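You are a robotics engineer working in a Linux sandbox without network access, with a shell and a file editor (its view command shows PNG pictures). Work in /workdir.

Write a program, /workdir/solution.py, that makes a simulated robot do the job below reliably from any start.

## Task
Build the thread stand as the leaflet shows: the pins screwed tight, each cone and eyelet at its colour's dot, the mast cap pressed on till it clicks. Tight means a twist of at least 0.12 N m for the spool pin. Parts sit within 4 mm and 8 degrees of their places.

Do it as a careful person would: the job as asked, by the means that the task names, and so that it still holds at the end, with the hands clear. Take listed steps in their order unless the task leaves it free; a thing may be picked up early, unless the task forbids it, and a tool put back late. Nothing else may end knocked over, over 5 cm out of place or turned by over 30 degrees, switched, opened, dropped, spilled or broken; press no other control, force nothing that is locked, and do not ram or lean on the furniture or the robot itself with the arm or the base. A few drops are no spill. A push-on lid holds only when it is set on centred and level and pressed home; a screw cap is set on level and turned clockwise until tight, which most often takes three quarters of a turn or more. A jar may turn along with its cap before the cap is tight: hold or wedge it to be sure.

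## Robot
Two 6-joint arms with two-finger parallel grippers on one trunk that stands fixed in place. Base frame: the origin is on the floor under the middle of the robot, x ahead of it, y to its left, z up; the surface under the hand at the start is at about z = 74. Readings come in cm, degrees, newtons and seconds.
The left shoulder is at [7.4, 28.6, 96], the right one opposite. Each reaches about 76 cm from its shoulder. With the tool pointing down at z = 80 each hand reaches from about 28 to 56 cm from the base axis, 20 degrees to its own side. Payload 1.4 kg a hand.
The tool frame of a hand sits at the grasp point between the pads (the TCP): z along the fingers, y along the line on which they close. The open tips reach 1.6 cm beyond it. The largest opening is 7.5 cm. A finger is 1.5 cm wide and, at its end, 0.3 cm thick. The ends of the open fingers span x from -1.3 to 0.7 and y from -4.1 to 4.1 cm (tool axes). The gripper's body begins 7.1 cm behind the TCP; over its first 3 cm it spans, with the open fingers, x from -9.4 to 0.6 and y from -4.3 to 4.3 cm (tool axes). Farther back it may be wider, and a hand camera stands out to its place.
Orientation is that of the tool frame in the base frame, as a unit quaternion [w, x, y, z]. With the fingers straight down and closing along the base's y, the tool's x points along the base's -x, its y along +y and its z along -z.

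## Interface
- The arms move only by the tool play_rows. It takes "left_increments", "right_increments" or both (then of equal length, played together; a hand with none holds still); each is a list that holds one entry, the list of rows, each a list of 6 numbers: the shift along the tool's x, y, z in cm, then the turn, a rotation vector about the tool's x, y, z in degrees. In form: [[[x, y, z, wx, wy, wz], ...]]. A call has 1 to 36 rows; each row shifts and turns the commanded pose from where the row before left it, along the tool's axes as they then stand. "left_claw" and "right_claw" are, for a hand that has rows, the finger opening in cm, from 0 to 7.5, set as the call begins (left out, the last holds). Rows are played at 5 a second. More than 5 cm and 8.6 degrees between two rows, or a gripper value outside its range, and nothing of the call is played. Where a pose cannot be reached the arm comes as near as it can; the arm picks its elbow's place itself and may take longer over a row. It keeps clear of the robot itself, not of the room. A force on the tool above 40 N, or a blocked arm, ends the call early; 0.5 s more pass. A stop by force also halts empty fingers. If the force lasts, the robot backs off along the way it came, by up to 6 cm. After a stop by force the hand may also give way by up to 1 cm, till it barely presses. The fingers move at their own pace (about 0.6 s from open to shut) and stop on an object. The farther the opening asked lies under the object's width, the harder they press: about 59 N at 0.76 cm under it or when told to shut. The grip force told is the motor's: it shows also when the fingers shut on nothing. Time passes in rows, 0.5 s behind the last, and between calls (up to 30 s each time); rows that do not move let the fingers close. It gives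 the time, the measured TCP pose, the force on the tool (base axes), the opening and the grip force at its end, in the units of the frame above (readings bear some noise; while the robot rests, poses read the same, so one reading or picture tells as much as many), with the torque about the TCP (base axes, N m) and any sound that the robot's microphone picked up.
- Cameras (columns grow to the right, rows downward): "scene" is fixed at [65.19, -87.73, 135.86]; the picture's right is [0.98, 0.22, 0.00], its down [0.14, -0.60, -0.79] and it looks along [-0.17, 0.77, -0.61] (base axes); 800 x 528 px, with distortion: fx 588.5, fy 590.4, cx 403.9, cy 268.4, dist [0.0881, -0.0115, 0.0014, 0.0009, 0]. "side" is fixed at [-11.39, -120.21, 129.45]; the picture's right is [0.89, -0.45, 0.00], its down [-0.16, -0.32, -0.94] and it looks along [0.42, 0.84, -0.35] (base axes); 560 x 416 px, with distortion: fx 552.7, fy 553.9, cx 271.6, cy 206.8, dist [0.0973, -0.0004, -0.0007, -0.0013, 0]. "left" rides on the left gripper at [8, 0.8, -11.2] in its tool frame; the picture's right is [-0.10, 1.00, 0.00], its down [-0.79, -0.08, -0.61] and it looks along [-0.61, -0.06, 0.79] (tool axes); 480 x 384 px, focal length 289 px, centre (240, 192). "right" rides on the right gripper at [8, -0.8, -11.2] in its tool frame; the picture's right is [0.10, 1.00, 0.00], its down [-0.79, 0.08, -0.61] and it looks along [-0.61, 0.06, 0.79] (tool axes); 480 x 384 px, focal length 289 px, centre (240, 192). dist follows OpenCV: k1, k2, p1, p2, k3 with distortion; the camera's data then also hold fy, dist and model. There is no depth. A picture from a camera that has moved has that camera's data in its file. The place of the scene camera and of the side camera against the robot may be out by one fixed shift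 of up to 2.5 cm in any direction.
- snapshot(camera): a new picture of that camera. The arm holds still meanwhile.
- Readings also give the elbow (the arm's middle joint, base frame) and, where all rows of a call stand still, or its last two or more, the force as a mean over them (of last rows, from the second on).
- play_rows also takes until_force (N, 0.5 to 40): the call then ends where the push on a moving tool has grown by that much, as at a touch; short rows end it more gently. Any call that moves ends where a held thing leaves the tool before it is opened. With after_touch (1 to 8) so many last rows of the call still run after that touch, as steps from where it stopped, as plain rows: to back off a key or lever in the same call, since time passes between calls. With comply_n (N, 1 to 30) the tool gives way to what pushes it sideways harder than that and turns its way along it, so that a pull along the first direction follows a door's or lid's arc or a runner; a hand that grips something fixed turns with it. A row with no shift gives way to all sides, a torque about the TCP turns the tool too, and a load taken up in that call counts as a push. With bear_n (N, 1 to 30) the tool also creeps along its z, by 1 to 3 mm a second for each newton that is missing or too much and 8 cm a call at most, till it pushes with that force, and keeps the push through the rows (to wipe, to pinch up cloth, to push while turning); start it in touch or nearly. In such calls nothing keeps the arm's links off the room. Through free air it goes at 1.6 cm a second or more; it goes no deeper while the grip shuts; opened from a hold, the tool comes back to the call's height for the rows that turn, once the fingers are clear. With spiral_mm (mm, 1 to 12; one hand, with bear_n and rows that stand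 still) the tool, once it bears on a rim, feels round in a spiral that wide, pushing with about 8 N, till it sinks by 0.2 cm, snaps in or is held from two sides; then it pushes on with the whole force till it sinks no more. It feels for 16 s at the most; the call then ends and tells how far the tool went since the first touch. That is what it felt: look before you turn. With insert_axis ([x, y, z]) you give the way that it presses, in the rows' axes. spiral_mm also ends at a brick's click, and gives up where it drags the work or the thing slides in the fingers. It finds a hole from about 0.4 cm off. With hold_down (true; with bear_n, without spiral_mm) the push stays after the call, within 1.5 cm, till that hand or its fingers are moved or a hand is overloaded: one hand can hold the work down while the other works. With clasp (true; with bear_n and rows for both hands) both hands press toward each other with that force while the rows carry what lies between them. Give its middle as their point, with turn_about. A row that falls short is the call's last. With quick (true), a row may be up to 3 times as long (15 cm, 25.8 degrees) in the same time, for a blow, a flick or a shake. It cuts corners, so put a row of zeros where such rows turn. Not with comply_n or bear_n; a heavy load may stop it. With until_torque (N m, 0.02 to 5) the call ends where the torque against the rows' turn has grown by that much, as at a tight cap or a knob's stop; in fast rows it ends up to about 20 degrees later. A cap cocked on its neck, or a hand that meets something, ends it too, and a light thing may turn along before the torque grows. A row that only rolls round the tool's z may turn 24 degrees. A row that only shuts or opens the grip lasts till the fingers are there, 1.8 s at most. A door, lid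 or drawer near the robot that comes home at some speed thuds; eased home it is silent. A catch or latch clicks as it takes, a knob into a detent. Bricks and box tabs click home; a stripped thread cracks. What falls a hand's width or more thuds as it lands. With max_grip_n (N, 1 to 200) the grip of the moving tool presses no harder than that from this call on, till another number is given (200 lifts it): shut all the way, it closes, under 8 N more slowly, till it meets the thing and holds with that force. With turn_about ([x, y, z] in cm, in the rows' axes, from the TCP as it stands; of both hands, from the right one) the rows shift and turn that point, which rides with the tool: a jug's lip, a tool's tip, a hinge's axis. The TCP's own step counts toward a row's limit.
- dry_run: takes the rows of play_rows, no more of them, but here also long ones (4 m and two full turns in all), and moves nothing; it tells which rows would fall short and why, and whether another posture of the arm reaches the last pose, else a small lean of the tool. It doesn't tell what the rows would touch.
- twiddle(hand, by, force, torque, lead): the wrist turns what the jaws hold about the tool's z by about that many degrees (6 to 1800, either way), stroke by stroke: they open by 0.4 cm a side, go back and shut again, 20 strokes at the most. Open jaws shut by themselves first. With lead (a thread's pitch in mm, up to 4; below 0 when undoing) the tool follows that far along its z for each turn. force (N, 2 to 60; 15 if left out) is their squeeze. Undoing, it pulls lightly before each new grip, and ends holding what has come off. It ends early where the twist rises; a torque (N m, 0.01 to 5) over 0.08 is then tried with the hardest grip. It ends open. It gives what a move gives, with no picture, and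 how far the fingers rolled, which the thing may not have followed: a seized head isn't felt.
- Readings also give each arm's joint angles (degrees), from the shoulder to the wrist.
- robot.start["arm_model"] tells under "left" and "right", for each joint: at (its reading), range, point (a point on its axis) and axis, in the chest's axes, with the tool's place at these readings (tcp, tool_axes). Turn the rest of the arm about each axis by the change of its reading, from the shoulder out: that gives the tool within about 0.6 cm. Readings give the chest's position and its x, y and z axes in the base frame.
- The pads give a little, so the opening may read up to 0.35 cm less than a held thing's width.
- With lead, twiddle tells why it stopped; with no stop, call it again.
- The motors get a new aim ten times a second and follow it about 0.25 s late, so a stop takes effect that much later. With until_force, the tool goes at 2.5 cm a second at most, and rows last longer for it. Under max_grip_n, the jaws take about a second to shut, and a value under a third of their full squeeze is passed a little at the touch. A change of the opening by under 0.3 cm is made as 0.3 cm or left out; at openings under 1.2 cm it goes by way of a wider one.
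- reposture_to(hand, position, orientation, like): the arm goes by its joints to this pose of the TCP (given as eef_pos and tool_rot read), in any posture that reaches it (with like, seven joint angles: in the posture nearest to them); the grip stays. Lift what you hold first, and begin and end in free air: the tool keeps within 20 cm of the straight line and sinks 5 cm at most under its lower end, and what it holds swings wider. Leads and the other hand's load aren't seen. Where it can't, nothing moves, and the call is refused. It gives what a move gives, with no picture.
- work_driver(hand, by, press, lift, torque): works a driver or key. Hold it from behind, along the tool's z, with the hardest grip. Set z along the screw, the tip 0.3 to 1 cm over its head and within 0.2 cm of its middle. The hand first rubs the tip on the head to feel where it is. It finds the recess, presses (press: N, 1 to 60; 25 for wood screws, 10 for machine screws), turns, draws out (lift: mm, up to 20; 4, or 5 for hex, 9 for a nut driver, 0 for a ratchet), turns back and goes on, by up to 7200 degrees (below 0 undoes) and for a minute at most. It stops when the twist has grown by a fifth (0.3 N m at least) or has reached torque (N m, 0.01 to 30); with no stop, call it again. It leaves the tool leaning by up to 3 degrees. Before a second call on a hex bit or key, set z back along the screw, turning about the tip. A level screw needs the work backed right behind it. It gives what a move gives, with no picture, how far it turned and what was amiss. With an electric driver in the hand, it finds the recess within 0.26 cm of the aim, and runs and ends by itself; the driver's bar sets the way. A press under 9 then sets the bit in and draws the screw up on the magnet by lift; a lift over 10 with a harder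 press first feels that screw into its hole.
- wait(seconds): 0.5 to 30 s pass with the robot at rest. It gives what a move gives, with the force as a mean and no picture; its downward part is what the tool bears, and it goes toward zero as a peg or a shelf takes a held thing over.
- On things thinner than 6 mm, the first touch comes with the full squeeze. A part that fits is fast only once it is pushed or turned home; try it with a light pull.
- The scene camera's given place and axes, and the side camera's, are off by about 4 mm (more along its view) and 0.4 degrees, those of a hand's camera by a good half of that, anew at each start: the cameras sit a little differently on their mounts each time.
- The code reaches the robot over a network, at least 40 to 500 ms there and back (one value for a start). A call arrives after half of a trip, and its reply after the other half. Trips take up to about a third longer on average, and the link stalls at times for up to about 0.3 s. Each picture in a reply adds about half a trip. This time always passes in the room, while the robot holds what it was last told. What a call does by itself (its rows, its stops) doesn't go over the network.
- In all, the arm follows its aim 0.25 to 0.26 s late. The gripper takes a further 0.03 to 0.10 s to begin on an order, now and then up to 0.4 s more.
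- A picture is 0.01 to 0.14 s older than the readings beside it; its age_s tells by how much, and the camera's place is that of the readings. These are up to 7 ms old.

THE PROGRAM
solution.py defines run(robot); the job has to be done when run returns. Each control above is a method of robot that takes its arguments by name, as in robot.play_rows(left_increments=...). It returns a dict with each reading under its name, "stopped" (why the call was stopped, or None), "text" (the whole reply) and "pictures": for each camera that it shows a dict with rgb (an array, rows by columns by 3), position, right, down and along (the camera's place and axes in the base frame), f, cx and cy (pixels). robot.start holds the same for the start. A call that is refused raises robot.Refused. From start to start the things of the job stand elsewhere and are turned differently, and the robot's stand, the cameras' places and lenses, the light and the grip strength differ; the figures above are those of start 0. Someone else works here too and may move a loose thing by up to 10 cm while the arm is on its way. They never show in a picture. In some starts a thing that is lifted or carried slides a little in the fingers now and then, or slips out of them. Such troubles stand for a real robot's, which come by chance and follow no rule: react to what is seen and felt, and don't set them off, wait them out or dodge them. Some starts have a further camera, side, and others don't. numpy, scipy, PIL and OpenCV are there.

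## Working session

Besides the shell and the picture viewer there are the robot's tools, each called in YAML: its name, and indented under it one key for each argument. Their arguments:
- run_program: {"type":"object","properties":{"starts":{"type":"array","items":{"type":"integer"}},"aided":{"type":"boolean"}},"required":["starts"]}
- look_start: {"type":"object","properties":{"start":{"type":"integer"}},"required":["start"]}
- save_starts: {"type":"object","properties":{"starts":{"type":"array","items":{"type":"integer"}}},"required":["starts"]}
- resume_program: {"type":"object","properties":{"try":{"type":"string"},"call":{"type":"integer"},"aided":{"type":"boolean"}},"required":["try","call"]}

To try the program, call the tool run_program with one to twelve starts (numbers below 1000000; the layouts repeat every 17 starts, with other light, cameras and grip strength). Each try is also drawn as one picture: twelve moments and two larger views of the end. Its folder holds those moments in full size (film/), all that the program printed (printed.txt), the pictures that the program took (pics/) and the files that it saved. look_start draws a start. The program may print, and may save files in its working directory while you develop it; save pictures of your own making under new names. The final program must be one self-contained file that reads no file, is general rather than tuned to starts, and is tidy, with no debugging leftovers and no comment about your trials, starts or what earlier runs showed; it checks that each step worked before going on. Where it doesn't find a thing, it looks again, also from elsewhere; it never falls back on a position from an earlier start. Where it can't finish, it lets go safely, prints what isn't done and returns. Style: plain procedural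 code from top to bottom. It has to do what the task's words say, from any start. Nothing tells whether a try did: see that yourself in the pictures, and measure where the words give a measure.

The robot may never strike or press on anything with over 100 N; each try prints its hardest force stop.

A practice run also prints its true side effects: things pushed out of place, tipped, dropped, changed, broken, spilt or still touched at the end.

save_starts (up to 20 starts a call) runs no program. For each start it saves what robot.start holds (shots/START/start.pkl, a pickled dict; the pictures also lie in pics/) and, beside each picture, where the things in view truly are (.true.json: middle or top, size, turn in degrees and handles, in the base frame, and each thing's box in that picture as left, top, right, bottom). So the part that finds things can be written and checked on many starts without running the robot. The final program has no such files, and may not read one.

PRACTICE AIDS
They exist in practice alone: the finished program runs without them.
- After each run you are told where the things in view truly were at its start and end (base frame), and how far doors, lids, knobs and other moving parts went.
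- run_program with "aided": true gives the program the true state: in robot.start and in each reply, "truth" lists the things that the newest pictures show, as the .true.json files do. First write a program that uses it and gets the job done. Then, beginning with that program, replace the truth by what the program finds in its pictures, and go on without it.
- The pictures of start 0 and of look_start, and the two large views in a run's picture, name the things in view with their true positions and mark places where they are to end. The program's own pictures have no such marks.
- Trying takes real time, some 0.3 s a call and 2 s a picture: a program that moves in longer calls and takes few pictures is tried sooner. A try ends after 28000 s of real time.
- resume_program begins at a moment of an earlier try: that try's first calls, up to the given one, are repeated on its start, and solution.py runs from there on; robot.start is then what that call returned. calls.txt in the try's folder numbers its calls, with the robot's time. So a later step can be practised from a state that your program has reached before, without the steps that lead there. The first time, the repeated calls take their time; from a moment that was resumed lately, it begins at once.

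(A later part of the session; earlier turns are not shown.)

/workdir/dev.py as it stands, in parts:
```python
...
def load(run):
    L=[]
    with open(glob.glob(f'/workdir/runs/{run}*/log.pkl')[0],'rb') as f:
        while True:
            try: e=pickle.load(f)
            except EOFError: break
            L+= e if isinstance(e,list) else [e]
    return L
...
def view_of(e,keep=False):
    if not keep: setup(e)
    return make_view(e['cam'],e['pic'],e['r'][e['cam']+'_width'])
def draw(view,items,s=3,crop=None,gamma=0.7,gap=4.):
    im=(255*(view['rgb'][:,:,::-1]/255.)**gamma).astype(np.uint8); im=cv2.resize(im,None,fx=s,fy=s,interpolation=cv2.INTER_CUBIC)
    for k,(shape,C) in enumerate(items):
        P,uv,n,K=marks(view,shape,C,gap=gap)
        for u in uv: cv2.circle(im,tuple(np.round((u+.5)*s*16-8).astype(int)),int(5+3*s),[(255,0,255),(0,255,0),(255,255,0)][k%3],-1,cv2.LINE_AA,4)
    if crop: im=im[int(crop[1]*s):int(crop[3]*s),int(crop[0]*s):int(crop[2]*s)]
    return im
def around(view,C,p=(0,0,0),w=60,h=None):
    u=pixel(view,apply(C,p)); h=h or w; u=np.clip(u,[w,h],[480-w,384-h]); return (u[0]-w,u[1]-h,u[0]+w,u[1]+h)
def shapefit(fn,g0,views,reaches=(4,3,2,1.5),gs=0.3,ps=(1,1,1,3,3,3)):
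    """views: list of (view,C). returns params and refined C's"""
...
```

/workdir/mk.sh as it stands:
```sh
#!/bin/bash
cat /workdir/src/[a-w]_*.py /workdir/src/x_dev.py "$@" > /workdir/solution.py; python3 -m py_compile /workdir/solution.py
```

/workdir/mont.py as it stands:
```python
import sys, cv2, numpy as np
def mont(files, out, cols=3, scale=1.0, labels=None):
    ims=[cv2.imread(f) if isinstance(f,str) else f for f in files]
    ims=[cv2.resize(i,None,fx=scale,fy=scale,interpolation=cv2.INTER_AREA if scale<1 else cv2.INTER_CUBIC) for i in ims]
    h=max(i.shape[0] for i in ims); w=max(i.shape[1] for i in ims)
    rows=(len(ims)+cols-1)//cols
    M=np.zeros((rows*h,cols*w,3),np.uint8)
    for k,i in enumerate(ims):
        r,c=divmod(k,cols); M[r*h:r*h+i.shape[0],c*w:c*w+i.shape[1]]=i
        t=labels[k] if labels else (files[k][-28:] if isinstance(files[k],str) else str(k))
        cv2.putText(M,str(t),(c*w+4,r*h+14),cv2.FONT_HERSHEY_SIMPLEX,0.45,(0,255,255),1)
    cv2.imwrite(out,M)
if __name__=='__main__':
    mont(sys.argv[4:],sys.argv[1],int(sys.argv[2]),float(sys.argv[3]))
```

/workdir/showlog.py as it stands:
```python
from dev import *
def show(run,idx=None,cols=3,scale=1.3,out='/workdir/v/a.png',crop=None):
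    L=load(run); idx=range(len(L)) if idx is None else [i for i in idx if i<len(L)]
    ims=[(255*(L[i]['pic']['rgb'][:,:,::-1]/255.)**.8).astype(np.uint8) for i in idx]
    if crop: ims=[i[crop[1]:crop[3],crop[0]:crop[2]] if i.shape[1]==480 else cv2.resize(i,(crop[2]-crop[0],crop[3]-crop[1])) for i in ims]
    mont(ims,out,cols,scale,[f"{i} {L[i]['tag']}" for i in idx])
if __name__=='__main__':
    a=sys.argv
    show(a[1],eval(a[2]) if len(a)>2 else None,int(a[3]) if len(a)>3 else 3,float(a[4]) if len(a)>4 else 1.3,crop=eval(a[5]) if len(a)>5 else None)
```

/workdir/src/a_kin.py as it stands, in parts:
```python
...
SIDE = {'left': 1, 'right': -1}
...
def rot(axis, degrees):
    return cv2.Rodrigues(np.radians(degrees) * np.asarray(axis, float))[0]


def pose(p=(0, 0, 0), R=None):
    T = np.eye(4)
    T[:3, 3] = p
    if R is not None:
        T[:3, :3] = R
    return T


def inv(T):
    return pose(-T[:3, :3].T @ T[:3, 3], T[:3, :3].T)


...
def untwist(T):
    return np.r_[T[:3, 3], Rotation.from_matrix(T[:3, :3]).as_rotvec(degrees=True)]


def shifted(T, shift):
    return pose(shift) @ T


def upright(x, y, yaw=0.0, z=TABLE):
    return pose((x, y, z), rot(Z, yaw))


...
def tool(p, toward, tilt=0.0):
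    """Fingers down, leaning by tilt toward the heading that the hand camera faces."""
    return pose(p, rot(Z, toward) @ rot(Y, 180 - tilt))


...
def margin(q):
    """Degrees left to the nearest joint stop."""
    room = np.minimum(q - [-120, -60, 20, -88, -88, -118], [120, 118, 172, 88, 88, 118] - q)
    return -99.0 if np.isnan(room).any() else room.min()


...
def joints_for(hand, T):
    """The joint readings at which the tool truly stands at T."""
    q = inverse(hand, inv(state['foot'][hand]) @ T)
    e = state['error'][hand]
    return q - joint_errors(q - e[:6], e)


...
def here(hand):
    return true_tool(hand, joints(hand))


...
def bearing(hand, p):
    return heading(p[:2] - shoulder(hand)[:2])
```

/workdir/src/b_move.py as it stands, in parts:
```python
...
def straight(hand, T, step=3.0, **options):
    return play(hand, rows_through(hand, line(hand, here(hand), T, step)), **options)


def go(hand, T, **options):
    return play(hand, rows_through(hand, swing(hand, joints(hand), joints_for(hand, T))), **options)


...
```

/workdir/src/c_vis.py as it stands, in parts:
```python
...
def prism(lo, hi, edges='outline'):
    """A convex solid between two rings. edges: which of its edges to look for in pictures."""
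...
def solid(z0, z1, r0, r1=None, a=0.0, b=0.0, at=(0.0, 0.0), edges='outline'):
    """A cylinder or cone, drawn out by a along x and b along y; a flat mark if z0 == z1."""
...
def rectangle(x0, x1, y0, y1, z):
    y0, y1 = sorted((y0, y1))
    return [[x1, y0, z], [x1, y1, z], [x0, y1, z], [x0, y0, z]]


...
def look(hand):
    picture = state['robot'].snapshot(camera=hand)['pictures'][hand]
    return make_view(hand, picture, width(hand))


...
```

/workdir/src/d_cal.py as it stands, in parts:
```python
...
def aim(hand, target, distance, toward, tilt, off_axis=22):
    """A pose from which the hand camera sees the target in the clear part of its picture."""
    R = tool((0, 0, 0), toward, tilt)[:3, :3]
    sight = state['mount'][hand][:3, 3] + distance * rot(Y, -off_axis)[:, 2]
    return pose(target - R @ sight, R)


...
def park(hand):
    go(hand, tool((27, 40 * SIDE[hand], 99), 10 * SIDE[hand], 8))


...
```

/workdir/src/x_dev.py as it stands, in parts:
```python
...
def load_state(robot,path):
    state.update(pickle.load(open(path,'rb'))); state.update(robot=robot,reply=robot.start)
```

View /workdir/start0/pics/000_scene.png

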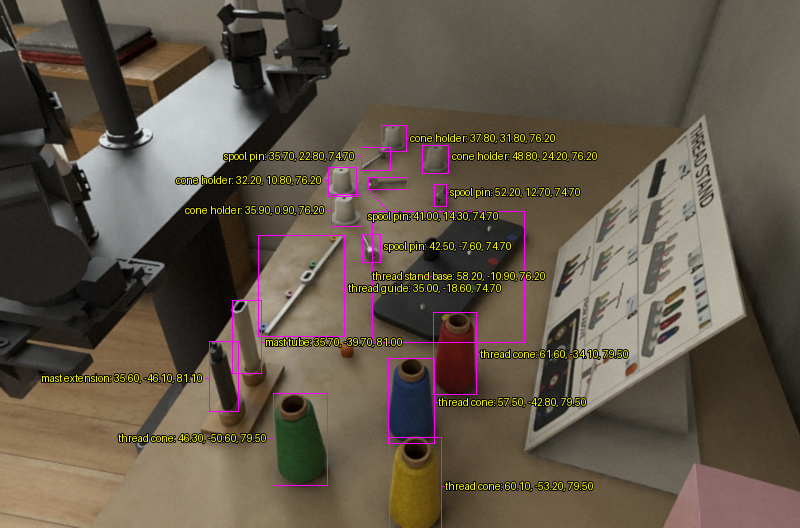

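```bash
cd /workdir && cat > src/t5.py <<'EOF'
def shots(hand,name,p,opts):
    for d,toward,tilt in opts:
        T=aim(hand,np.array(p,float),d,bearing(hand,np.array(p))+toward,tilt)
        q=joints_for(hand,T)
        if margin(q)<2: print('skip',name,d,toward,tilt); continue
        go(hand,T); look(hand,name)
def up(hand):
    T=here(hand); 
    if T[2,3]<92:
        for dz in (92-T[2,3],):
            G=shifted(T,[0,0,dz])
            if margin(joints_for(hand,G))>1: straight(hand,G)
def run(robot):
    load_state(robot,'/workdir/runs/006_start15/cal.pkl')
    h='left'
    go(h,tool((35,25,93),0,0))
    shots(h,'pin',(38.9,22.5,74.7),[(24,0,0),(21,0,0),(21,-60,0),(21,60,0),(22,0,20)])
    up(h)
    shots(h,'spin',(29.5,22.9,78),[(24,0,0),(24,70,-20),(24,-70,-20)])
    up(h)
    shots(h,'holder',(42.3,48.1,76.2),[(22,0,0),(20,0,25),(22,60,-25),(22,-60,-25)])
    up(h); park(h)
    h='right'
    go(h,tool((35,-15,95),30,0))
    shots(h,'guide',(31.7,-1.7,74.7),[(30,0,0),(22,0,0),(22,0,25),(22,-70,0),(22,70,0),(22,70,-25)])
    shots(h,'guide a',(35.3,-8.8,74.7),[(20,0,15),(20,60,0)])
    up(h); go(h,tool((35,-25,95),30,0))
    shots(h,'cone',(45.6,-37.9,82),[(26,0,0),(24,0,20),(28,70,-20)])
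    shots(h,'rack',(31.7,-36.8,85),[(22,0,0),(22,0,20),(22,70,0),(22,-70,0),(24,-40,-25),(24,40,-25)])
    shots(h,'wide',(40,-22,74),[(36,0,10),(36,40,10)])
    park(h)
    look('scene'); 
EOF
./mk.sh src/t5.py
```

```text
(no output)
```

resume_program:
  try: "006_start15"
  call: 36
  aided: true

```text
start 15: the program ran to its end; ended at 141 s after 62 calls; force stops 0; side effects: none; picture: runs/007_start15/film.png
truly, at the start (base frame, cm): thread stand base middle [47.2, 0.0, 76.2], turned -91.0 degrees; cone holder middle [61.5, -10.2, 76.2], turned -152.0 degrees; thread cone middle [57.4, -45.2, 79.5], turned 27.0 degrees; cone holder middle [28.7, 16.1, 76.2], turned 18.0 degrees; thread cone middle [45.6, -37.9, 79.5], turned -11.0 degrees; cone holder middle [42.3, 48.1, 76.2], turned 10.0 degrees; thread cone middle [72.4, -28.5, 79.5], turned 56.0 degrees; cone holder middle [54.6, 32.9, 76.2], turned 2.0 degrees; thread cone middle [41.5, -23.0, 79.5], turned 24.0 degrees; mast tube middle [33.2, -34.0, 81.0], turned -119.0 degrees; mast extension middle [30.2, -39.6, 81.1], turned -119.0 degrees; thread guide middle [31.7, -1.7, 74.7], turned -63.0 degrees; spool pin middle [49.5, 21.3, 74.7], turned 157.0 degrees; spool pin middle [38.9, 22.5, 74.7], turned -146.0 degrees; spool pin middle [29.5, 22.9, 78.0], turned -109.0 degrees; spool pin middle [37.4, 31.0, 74.7], turned 50.0 degrees
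truly, at the end (base frame, cm): thread stand base middle [47.2, 0.0, 76.2], turned -91.0 degrees; cone holder middle [61.5, -10.2, 76.2], turned -152.0 degrees; thread cone middle [57.4, -45.2, 79.5], turned 27.0 degrees; cone holder middle [28.7, 16.1, 76.2], turned 18.0 degrees; thread cone middle [45.6, -37.9, 79.5], turned -11.0 degrees; cone holder middle [42.3, 48.1, 76.2], turned 10.0 degrees; thread cone middle [72.4, -28.5, 79.5], turned 56.0 degrees; cone holder middle [54.6, 32.9, 76.2], turned 2.0 degrees; thread cone middle [41.5, -23.0, 79.5], turned 24.0 degrees; mast tube middle [33.2, -34.0, 81.0], turned -119.0 degrees; mast extension middle [30.2, -39.6, 81.1], turned -119.0 degrees; thread guide middle [31.7, -1.7, 74.7], turned -63.0 degrees; spool pin middle [49.5, 21.3, 74.7], turned 157.0 degrees; spool pin middle [38.9, 22.5, 74.7], turned -146.0 degrees; spool pin middle [29.5, 22.9, 78.0], turned -109.0 degrees; spool pin middle [37.4, 31.0, 74.7], turned 50.0 degrees
skip holder 22 60 -25
skip holder 22 -60 -25
skip cone 28 70 -20
skip rack 24 -40 -25
skip rack 24 40 -25
```

```bash
cd /workdir && python3 showlog.py 007 "range(12)" 4 1.0 && cp v/a.png v/b.png && python3 showlog.py 007 "range(12,26)" 4 1.0
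```

```text
(no output)
```

View /workdir/v/b.png

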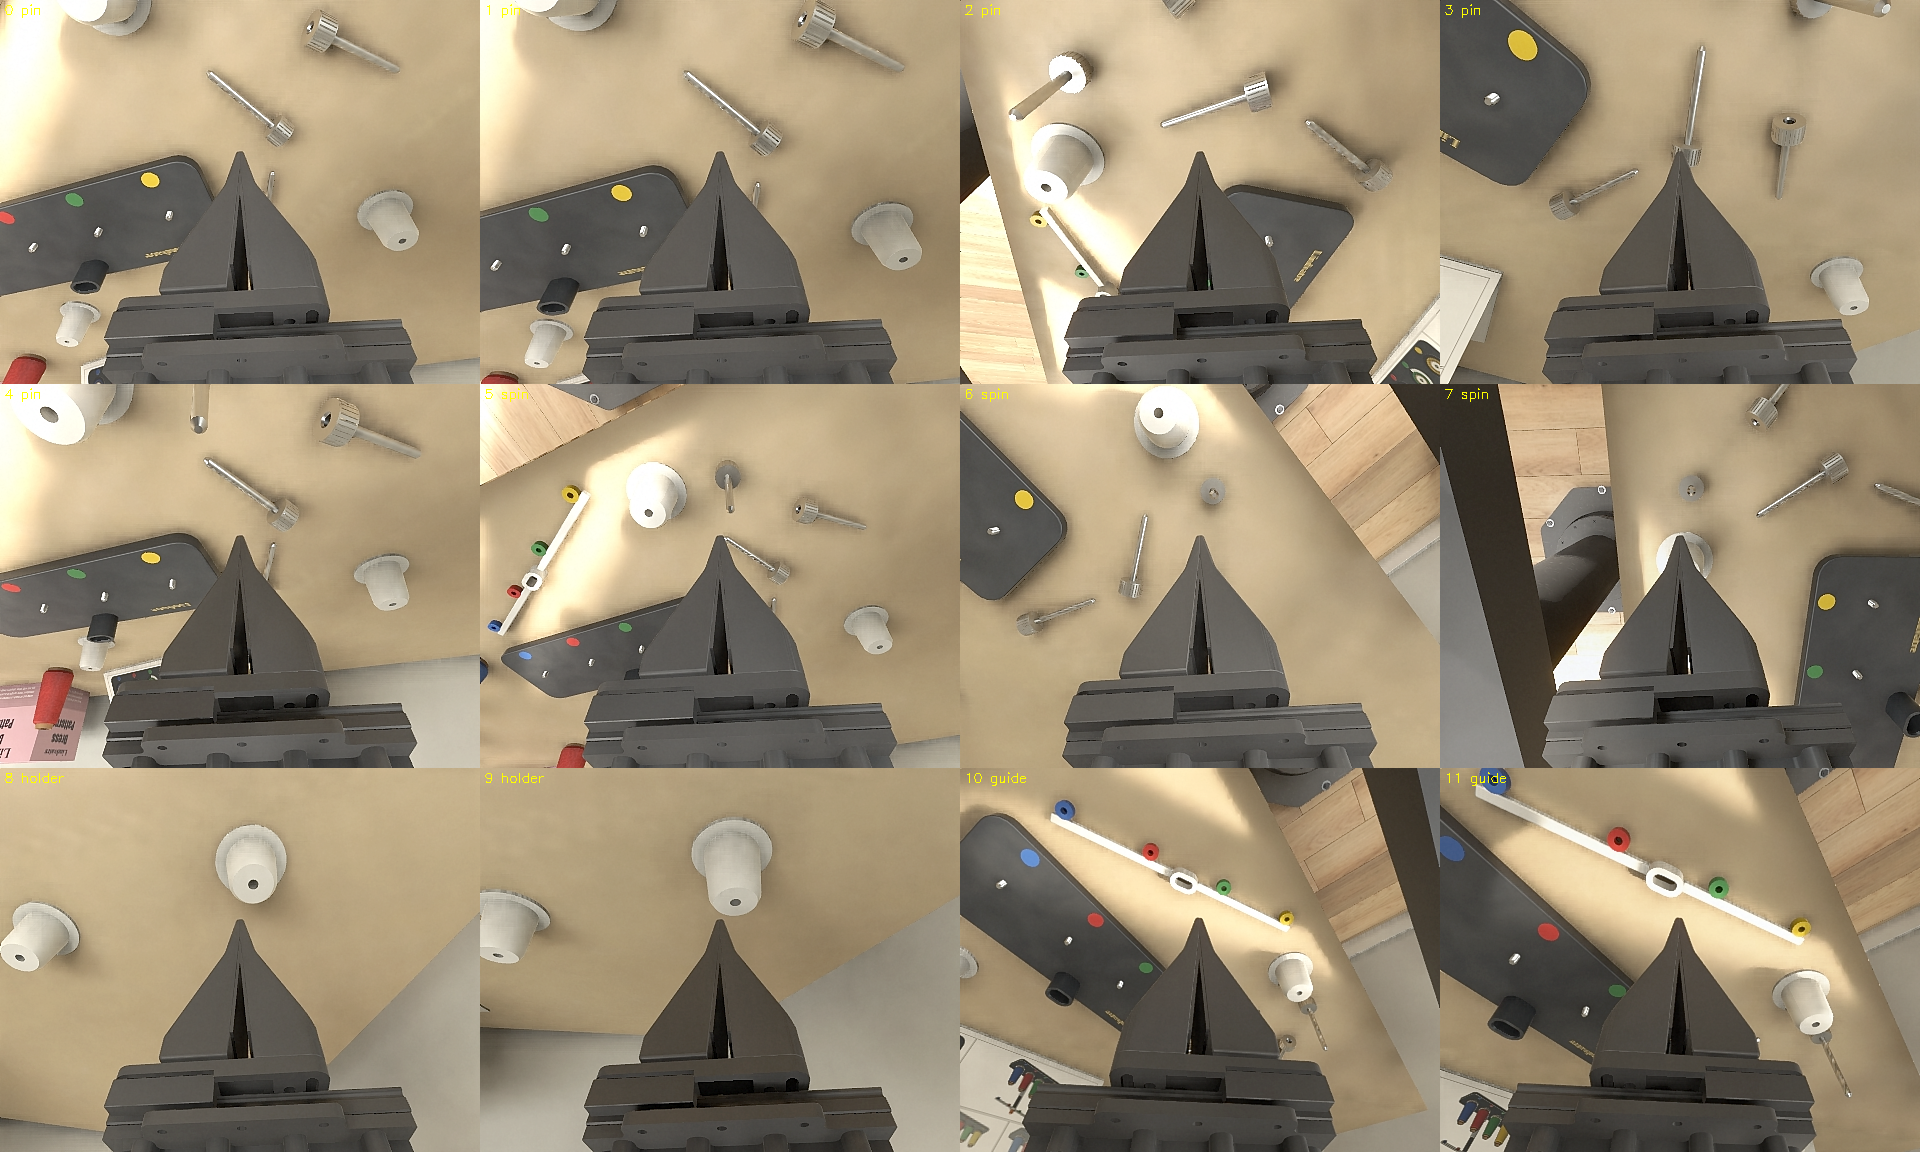

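View /workdir/v/a.png

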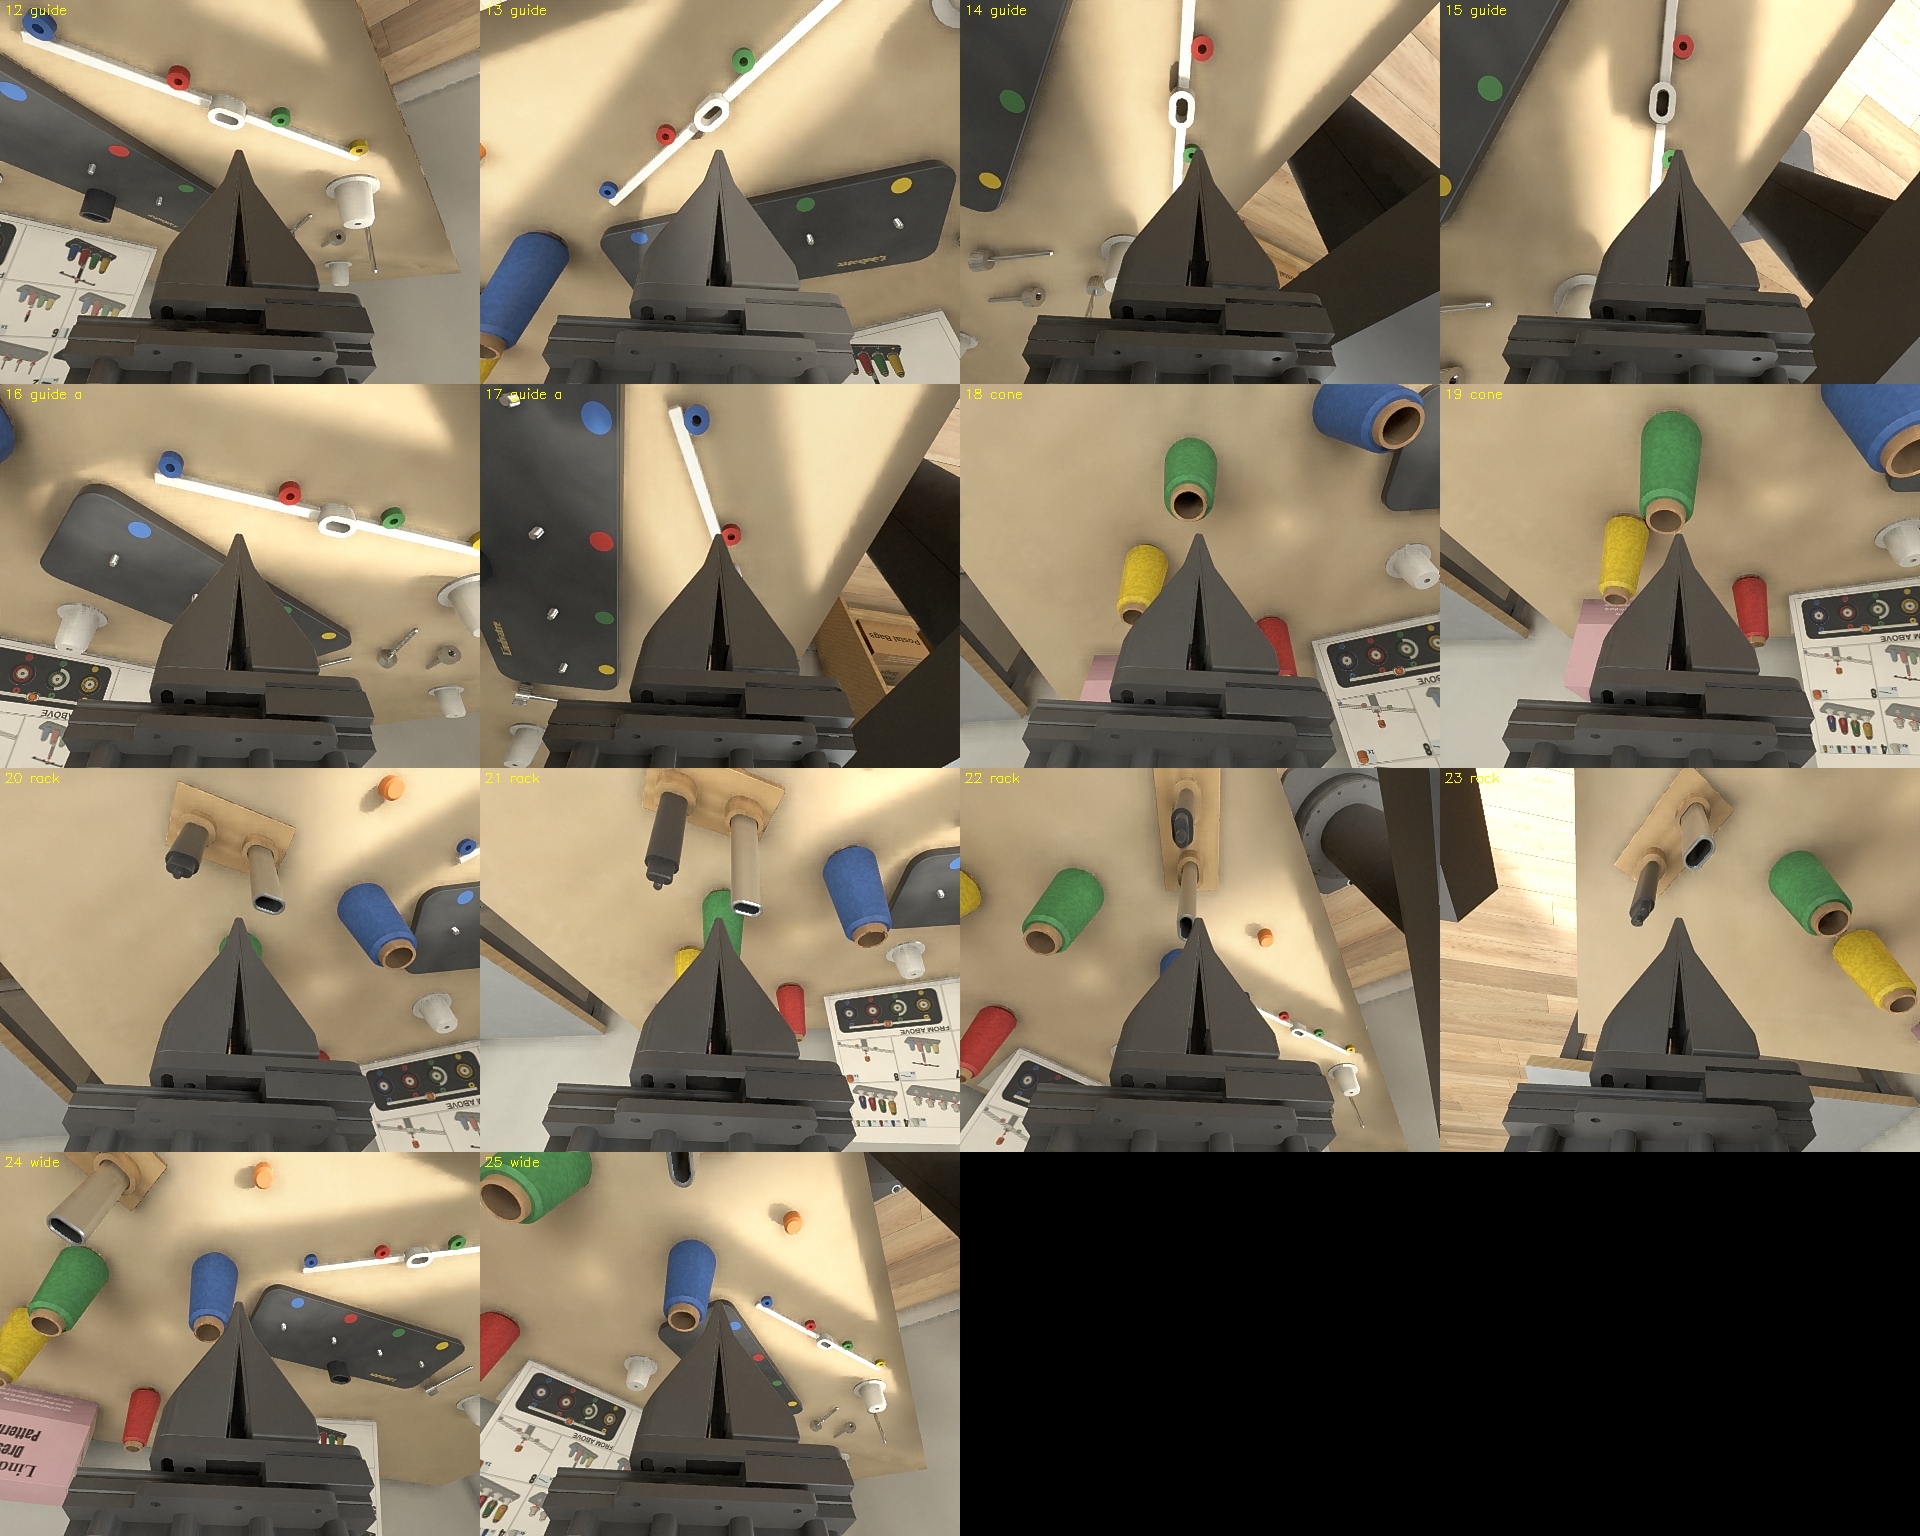

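```bash
cd /workdir && cat > f1.py <<'EOF'
from dev import *
L=load('007')
V=[view_of(e) if e['cam'] in SIDE else None for e in L]
def do(fn,g0,W,idx,w=45,p=(0,0,0),s=4,ps=(.07,.07,.07,.3,.3,2),gs=.3,reaches=(5,4,3,2,1.5)):
    views=[(V[i],inv(V[i]['eye'])@W) for i in idx]
    g,Cs=shapefit(fn,g0,views,reaches=reaches,ps=ps,gs=gs)
    for (v,_),C in zip(views,Cs): print('   ',untwist(inv(W)@v['eye']@C))
    return [draw(v,[(fn(g),C)],s=s,crop=around(v,C,p,w)) for (v,_),C in zip(views,Cs)]
def lying(x,y,yaw,tilt=97):
    return pose((x,y,74.7),rot(Z,yaw)@rot(Y,tilt))@pose((0,0,-4))
if __name__=='__main__':
    ims=[]
    pin=lambda g:[solid(g[4],g[0],g[1]),solid(g[0],g[3]-.25,g[2],edges='sides'),solid(g[3]-.25,g[3],g[2],g[2]-.12,edges='top')]
    ims+=do(pin,[1.4,1.05,.28,8,0],lying(38.9,22.5,-146),[0,1,2,4,6,7],p=(0,0,4),w=65,s=3,ps=(.1,.1,.1,1,1,1))
    ims+=do(pin,[1.4,1.05,.28,8,0],lying(37.4,31,50),[0,1,3,4],p=(0,0,4),w=65,s=3,ps=(.1,.1,.1,1,1,1))
    ims+=do(pin,[1.4,1.05,.28,8,0],upright(29.5,22.9),[2,5],p=(0,0,4),w=65,s=3)
    mont(ims,'v/a.png',4)
EOF
python3 f1.py
```

```text
g [1.46 1.07 0.14 8.08 0.07] med res [0.26 0.22 0.16 0.45 0.3  0.2 ]
    [-0.02  0.05 -0.02 -0.1  -0.24  0.01]
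    [-0.02  0.07 -0.01 -0.02 -0.15 -0.02]
    [ 0.08  0.03 -0.05  0.23 -0.17 -0.01]
    [ 0.03 -0.01 -0.   -0.83 -0.49 -0.01]
    [ 0.04 -0.1   0.05 -0.25 -0.13 -0.02]
    [-0.    0.04  0.05  0.23  0.12  0.01]
g [1.42 1.13 0.27 8.02 0.06] med res [0.21 0.23 0.32 0.25]
    [-0.01  0.02  0.01  0.57  0.27  0.03]
    [-0.    0.01 -0.02  0.61  0.24  0.03]
    [ 0.    0.07  0.03 -0.26 -0.14  0.  ]
    [ 0.02  0.03 -0.01  0.3  -0.02  0.09]
g [ 1.19  1.12  0.3   7.79 -0.22] med res [0.13 0.14]
    [ 0.04  0.03 -0.01 -0.18 -0.18  0.14]
    [-0.01  0.03 -0.02 -0.03 -0.11 -0.06]
```

View /workdir/v/a.png

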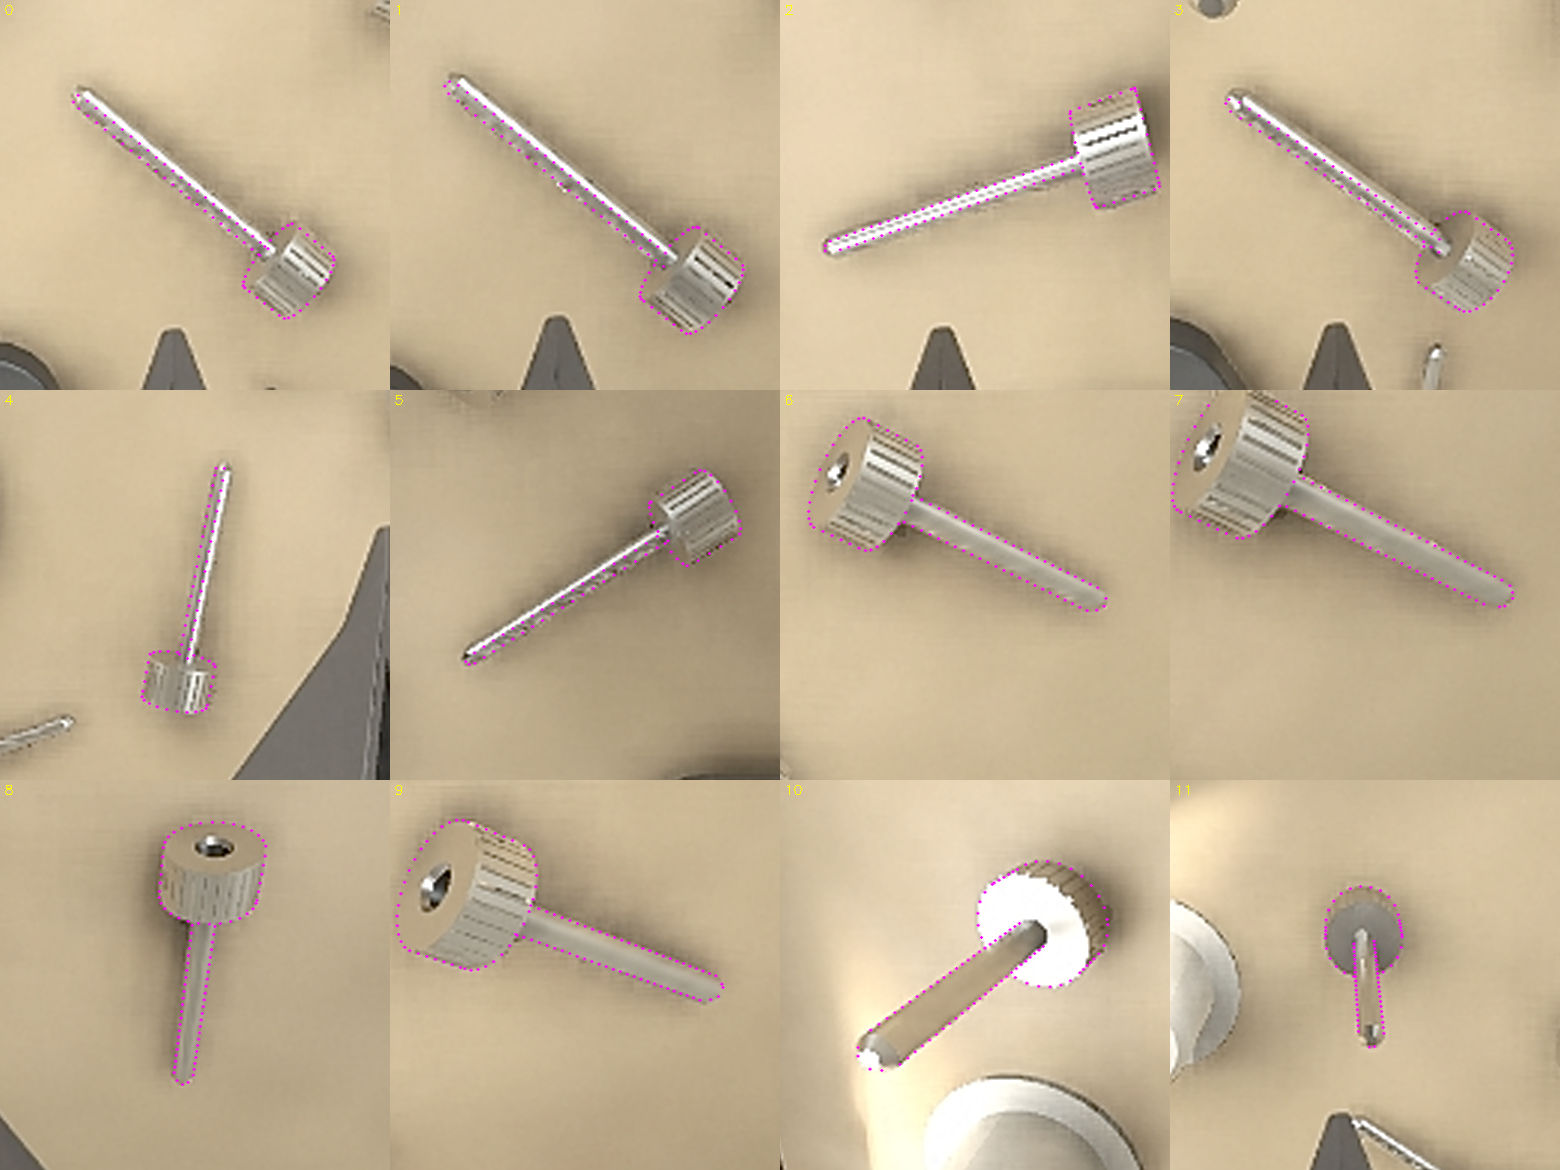

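```bash
cd /workdir && cat > f2.py <<'EOF'
from f1 import *
ims=[]
holder=lambda g:[solid(0,g[0],g[1]),solid(g[0],g[2],g[3],g[4],edges='top'),solid(g[2]+.01,g[2]+.01,g[5])]
ims+=do(holder,[.3,2.7,4.4,1.9,1.55,.35],upright(42.3,48.1),[8,9],p=(0,0,2),w=60,s=3)
ims+=do(holder,[.3,2.7,4.4,1.9,1.55,.35],upright(28.7,16.1),[2,5,6,11,12],p=(0,0,2),w=60,s=3)
cone=lambda g:[solid(0,g[0],g[1]),solid(g[0],g[2],g[3],g[4]),solid(g[2],g[5],g[4],g[6]),solid(g[5],g[7],g[8],edges='top'),solid(g[7]+.01,g[7]+.01,g[9])]
ims+=do(cone,[.6,2.4,9.5,2.75,2.0,10.1,1.7,11,1.4,1.1],upright(45.6,-37.9),[18,19,22,23,24],p=(0,0,6),w=60,s=3)
ims+=do(cone,[.6,2.4,9.5,2.75,2.0,10.1,1.7,11,1.4,1.1],upright(41.5,-23),[20,21,24,25],p=(0,0,6),w=60,s=3)
mont(ims,'v/a.png',4)
EOF
python3 f2.py
```

```text
g [0.08 2.8  3.94 1.98 1.64 0.35] med res [0.2  0.16]
    [-0.02  0.08  0.02 -0.   -0.16  0.03]
    [ 0.09  0.11  0.11 -0.    0.18  0.07]
g [0.09 2.8  4.14 2.06 1.45 0.33] med res [0.13 0.21 0.21 0.2  0.23]
    [ 0.03 -0.02  0.02  0.05 -0.04  0.13]
    [-0.02 -0.04 -0.    0.04 -0.08 -0.03]
    [-0.12  0.07  0.02 -0.08 -0.   -0.15]
    [-0.01  0.14  0.12 -0.11 -0.11  0.02]
    [-0.06  0.14  0.23 -0.17 -0.05 -0.19]
g [ 1.19  2.16  9.83  2.78  2.04 10.24  1.71 11.03  1.15  1.16] med res [0.09 0.1  0.09 0.09 0.11]
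    [ 0.04 -0.04  0.04 -0.09 -0.05  0.53]
    [ 0.05 -0.09  0.05 -0.05 -0.08  0.23]
    [-0.04 -0.01  0.02 -0.08  0.11  0.21]
    [-0.04 -0.2  -0.01 -0.05  0.03  0.12]
    [ 0.03  0.05 -0.01  0.03  0.06  0.32]
g [ 0.98  2.25  9.73  2.79  2.05 10.13  1.76 10.93  1.44  1.16] med res [0.1  0.12 0.11 0.1 ]
    [ 0.07 -0.16 -0.   -0.05 -0.06 -0.06]
    [ 0.06 -0.06  0.03 -0.14 -0.01  0.1 ]
    [ 0.07 -0.03  0.03 -0.07 -0.    0.15]
    [ 0.09 -0.12 -0.01  0.01  0.01 -0.43]
```

View /workdir/v/a.png

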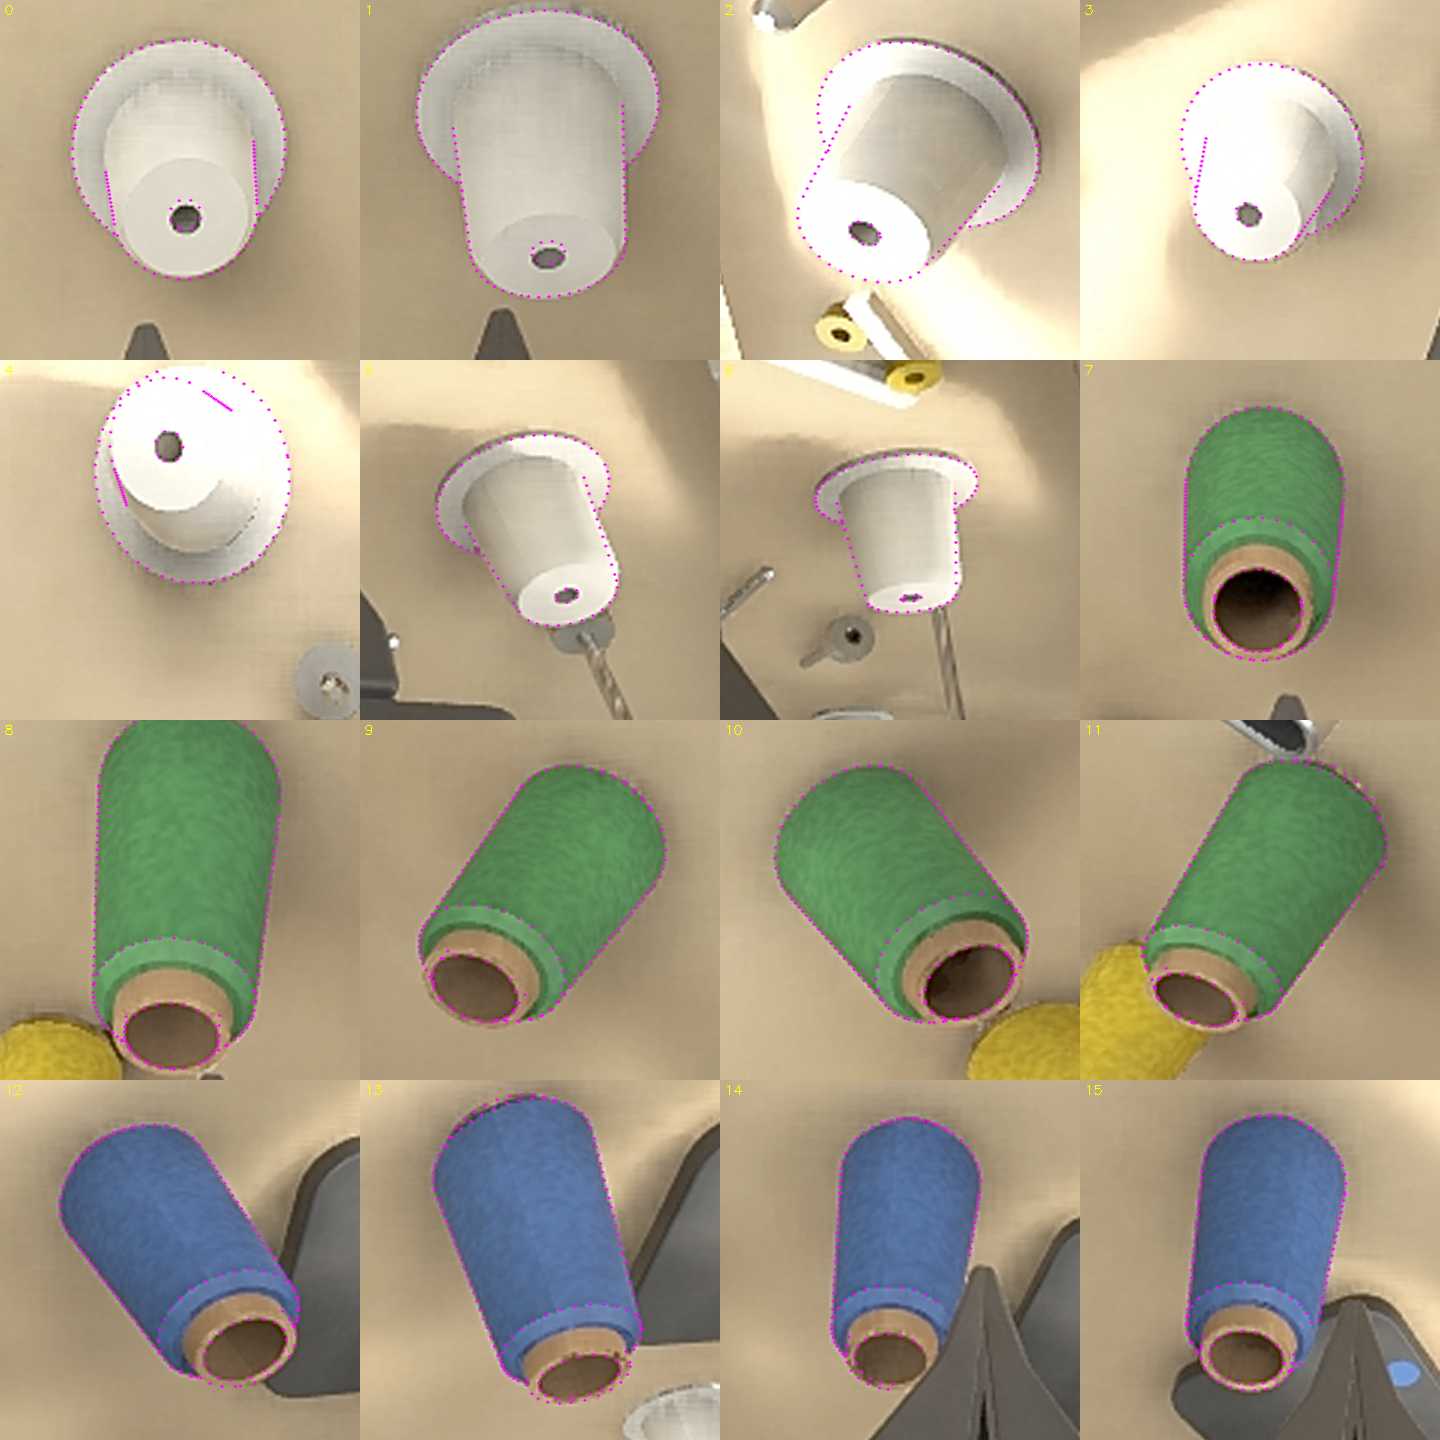

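```bash
cd /workdir && cat > f2.py <<'EOF'
from f1 import *
ims=[]
holder=lambda g:[solid(0,g[0],g[1]),solid(g[0],g[2],g[3],g[4],edges='top'),solid(g[2]+.01,g[2]+.01,g[5])]
for W,idx in ((upright(42.3,48.1),[8,9]),(upright(28.7,16.1),[2,11,12,16]),(upright(54.6,32.9),[0,1,4,9])):
  ims+=do(holder,[.3,2.7,4.4,1.9,1.55,.35],W,idx,p=(0,0,2),w=50,s=4,ps=(.2,.2,.3,.2,.2,1),reaches=(8,6,4,3,2,1.5),gs=.1)
mont(ims,'v/a.png',4)
ims=[]
def guide(g):
    return [solid(0,g[0],g[1],a=g[2]),solid(g[0]+.01,g[0]+.01,g[3],a=g[2]),
            prism(rectangle(1.5,g[4],-g[5],g[5],0),rectangle(1.5,g[4],-g[5],g[5],g[6])),prism(rectangle(-g[4],-1.5,-g[5],g[5],0),rectangle(-g[4],-1.5,-g[5],g[5],g[6]))]+\
           [solid(0,g[7],g[8],at=(x,-g[9])) for x in(-12,-4,4,12)]+[solid(g[7]+.01,g[7]+.01,g[10],at=(x,-g[9])) for x in(-12,-4,4,12)]
W=upright(31.7,-1.7,-63)@pose((0,.4,0))
ims+=do(guide,[1.4,.9,.5,.5,12.6,.35,.6,.6,.65,1.0,.25],W,[11,12,13,14,15,16],p=(0,0,1),w=110,s=2.5,ps=(.2,.3,.15,.2,.2,1),reaches=(10,8,6,4,3,2,1.5),gs=.3)
mont(ims,'v/b.png',3)
EOF
python3 f2.py
```

```text
g [0.18 2.79 4.07 1.99 1.62 0.32] med res [0.25 0.3 ]
    [-0.02  0.08  0.   -0.03 -0.05  0.17]
    [ 0.17  0.15 -0.03 -0.03  0.07  0.04]
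g [0.11 2.78 4.13 2.03 1.48 0.33] med res [0.2  0.2  0.19 0.15]
    [0.06 0.03 0.07 0.03 0.01 0.03]
    [-0.01  0.12  0.14 -0.02 -0.04 -0.03]
    [-0.08  0.13  0.25 -0.05 -0.02 -0.02]
    [-0.04  0.11  0.25 -0.03  0.01 -0.05]
g [0.11 2.78 4.1  2.03 1.53 0.32] med res [0.29 0.24 0.22 0.2 ]
    [ 0.05 -0.04  0.12 -0.    0.02 -0.01]
    [ 0.14 -0.04  0.05 -0.02  0.03 -0.01]
    [ 0.09 -0.06  0.16 -0.    0.06  0.01]
    [ 0.08  0.09  0.08  0.01  0.04 -0.  ]
g [ 0.8   0.92  0.48  0.42 12.93  0.38  0.04  0.09  0.74  1.04  0.27] med res [0.07 0.08 0.08 0.18 0.19 0.1 ]
    [-0.04  0.09  0.52 -0.06  0.05  0.06]
    [-0.11  0.07  0.59 -0.04  0.04  0.09]
    [ 0.09  0.16  0.45 -0.03 -0.1  -0.25]
    [-0.14  0.05  0.38 -0.03  0.02  0.18]
    [ 0.06 -0.04  0.38 -0.07 -0.06 -0.05]
    [-0.07  0.07  0.58 -0.02  0.12  0.12]
```

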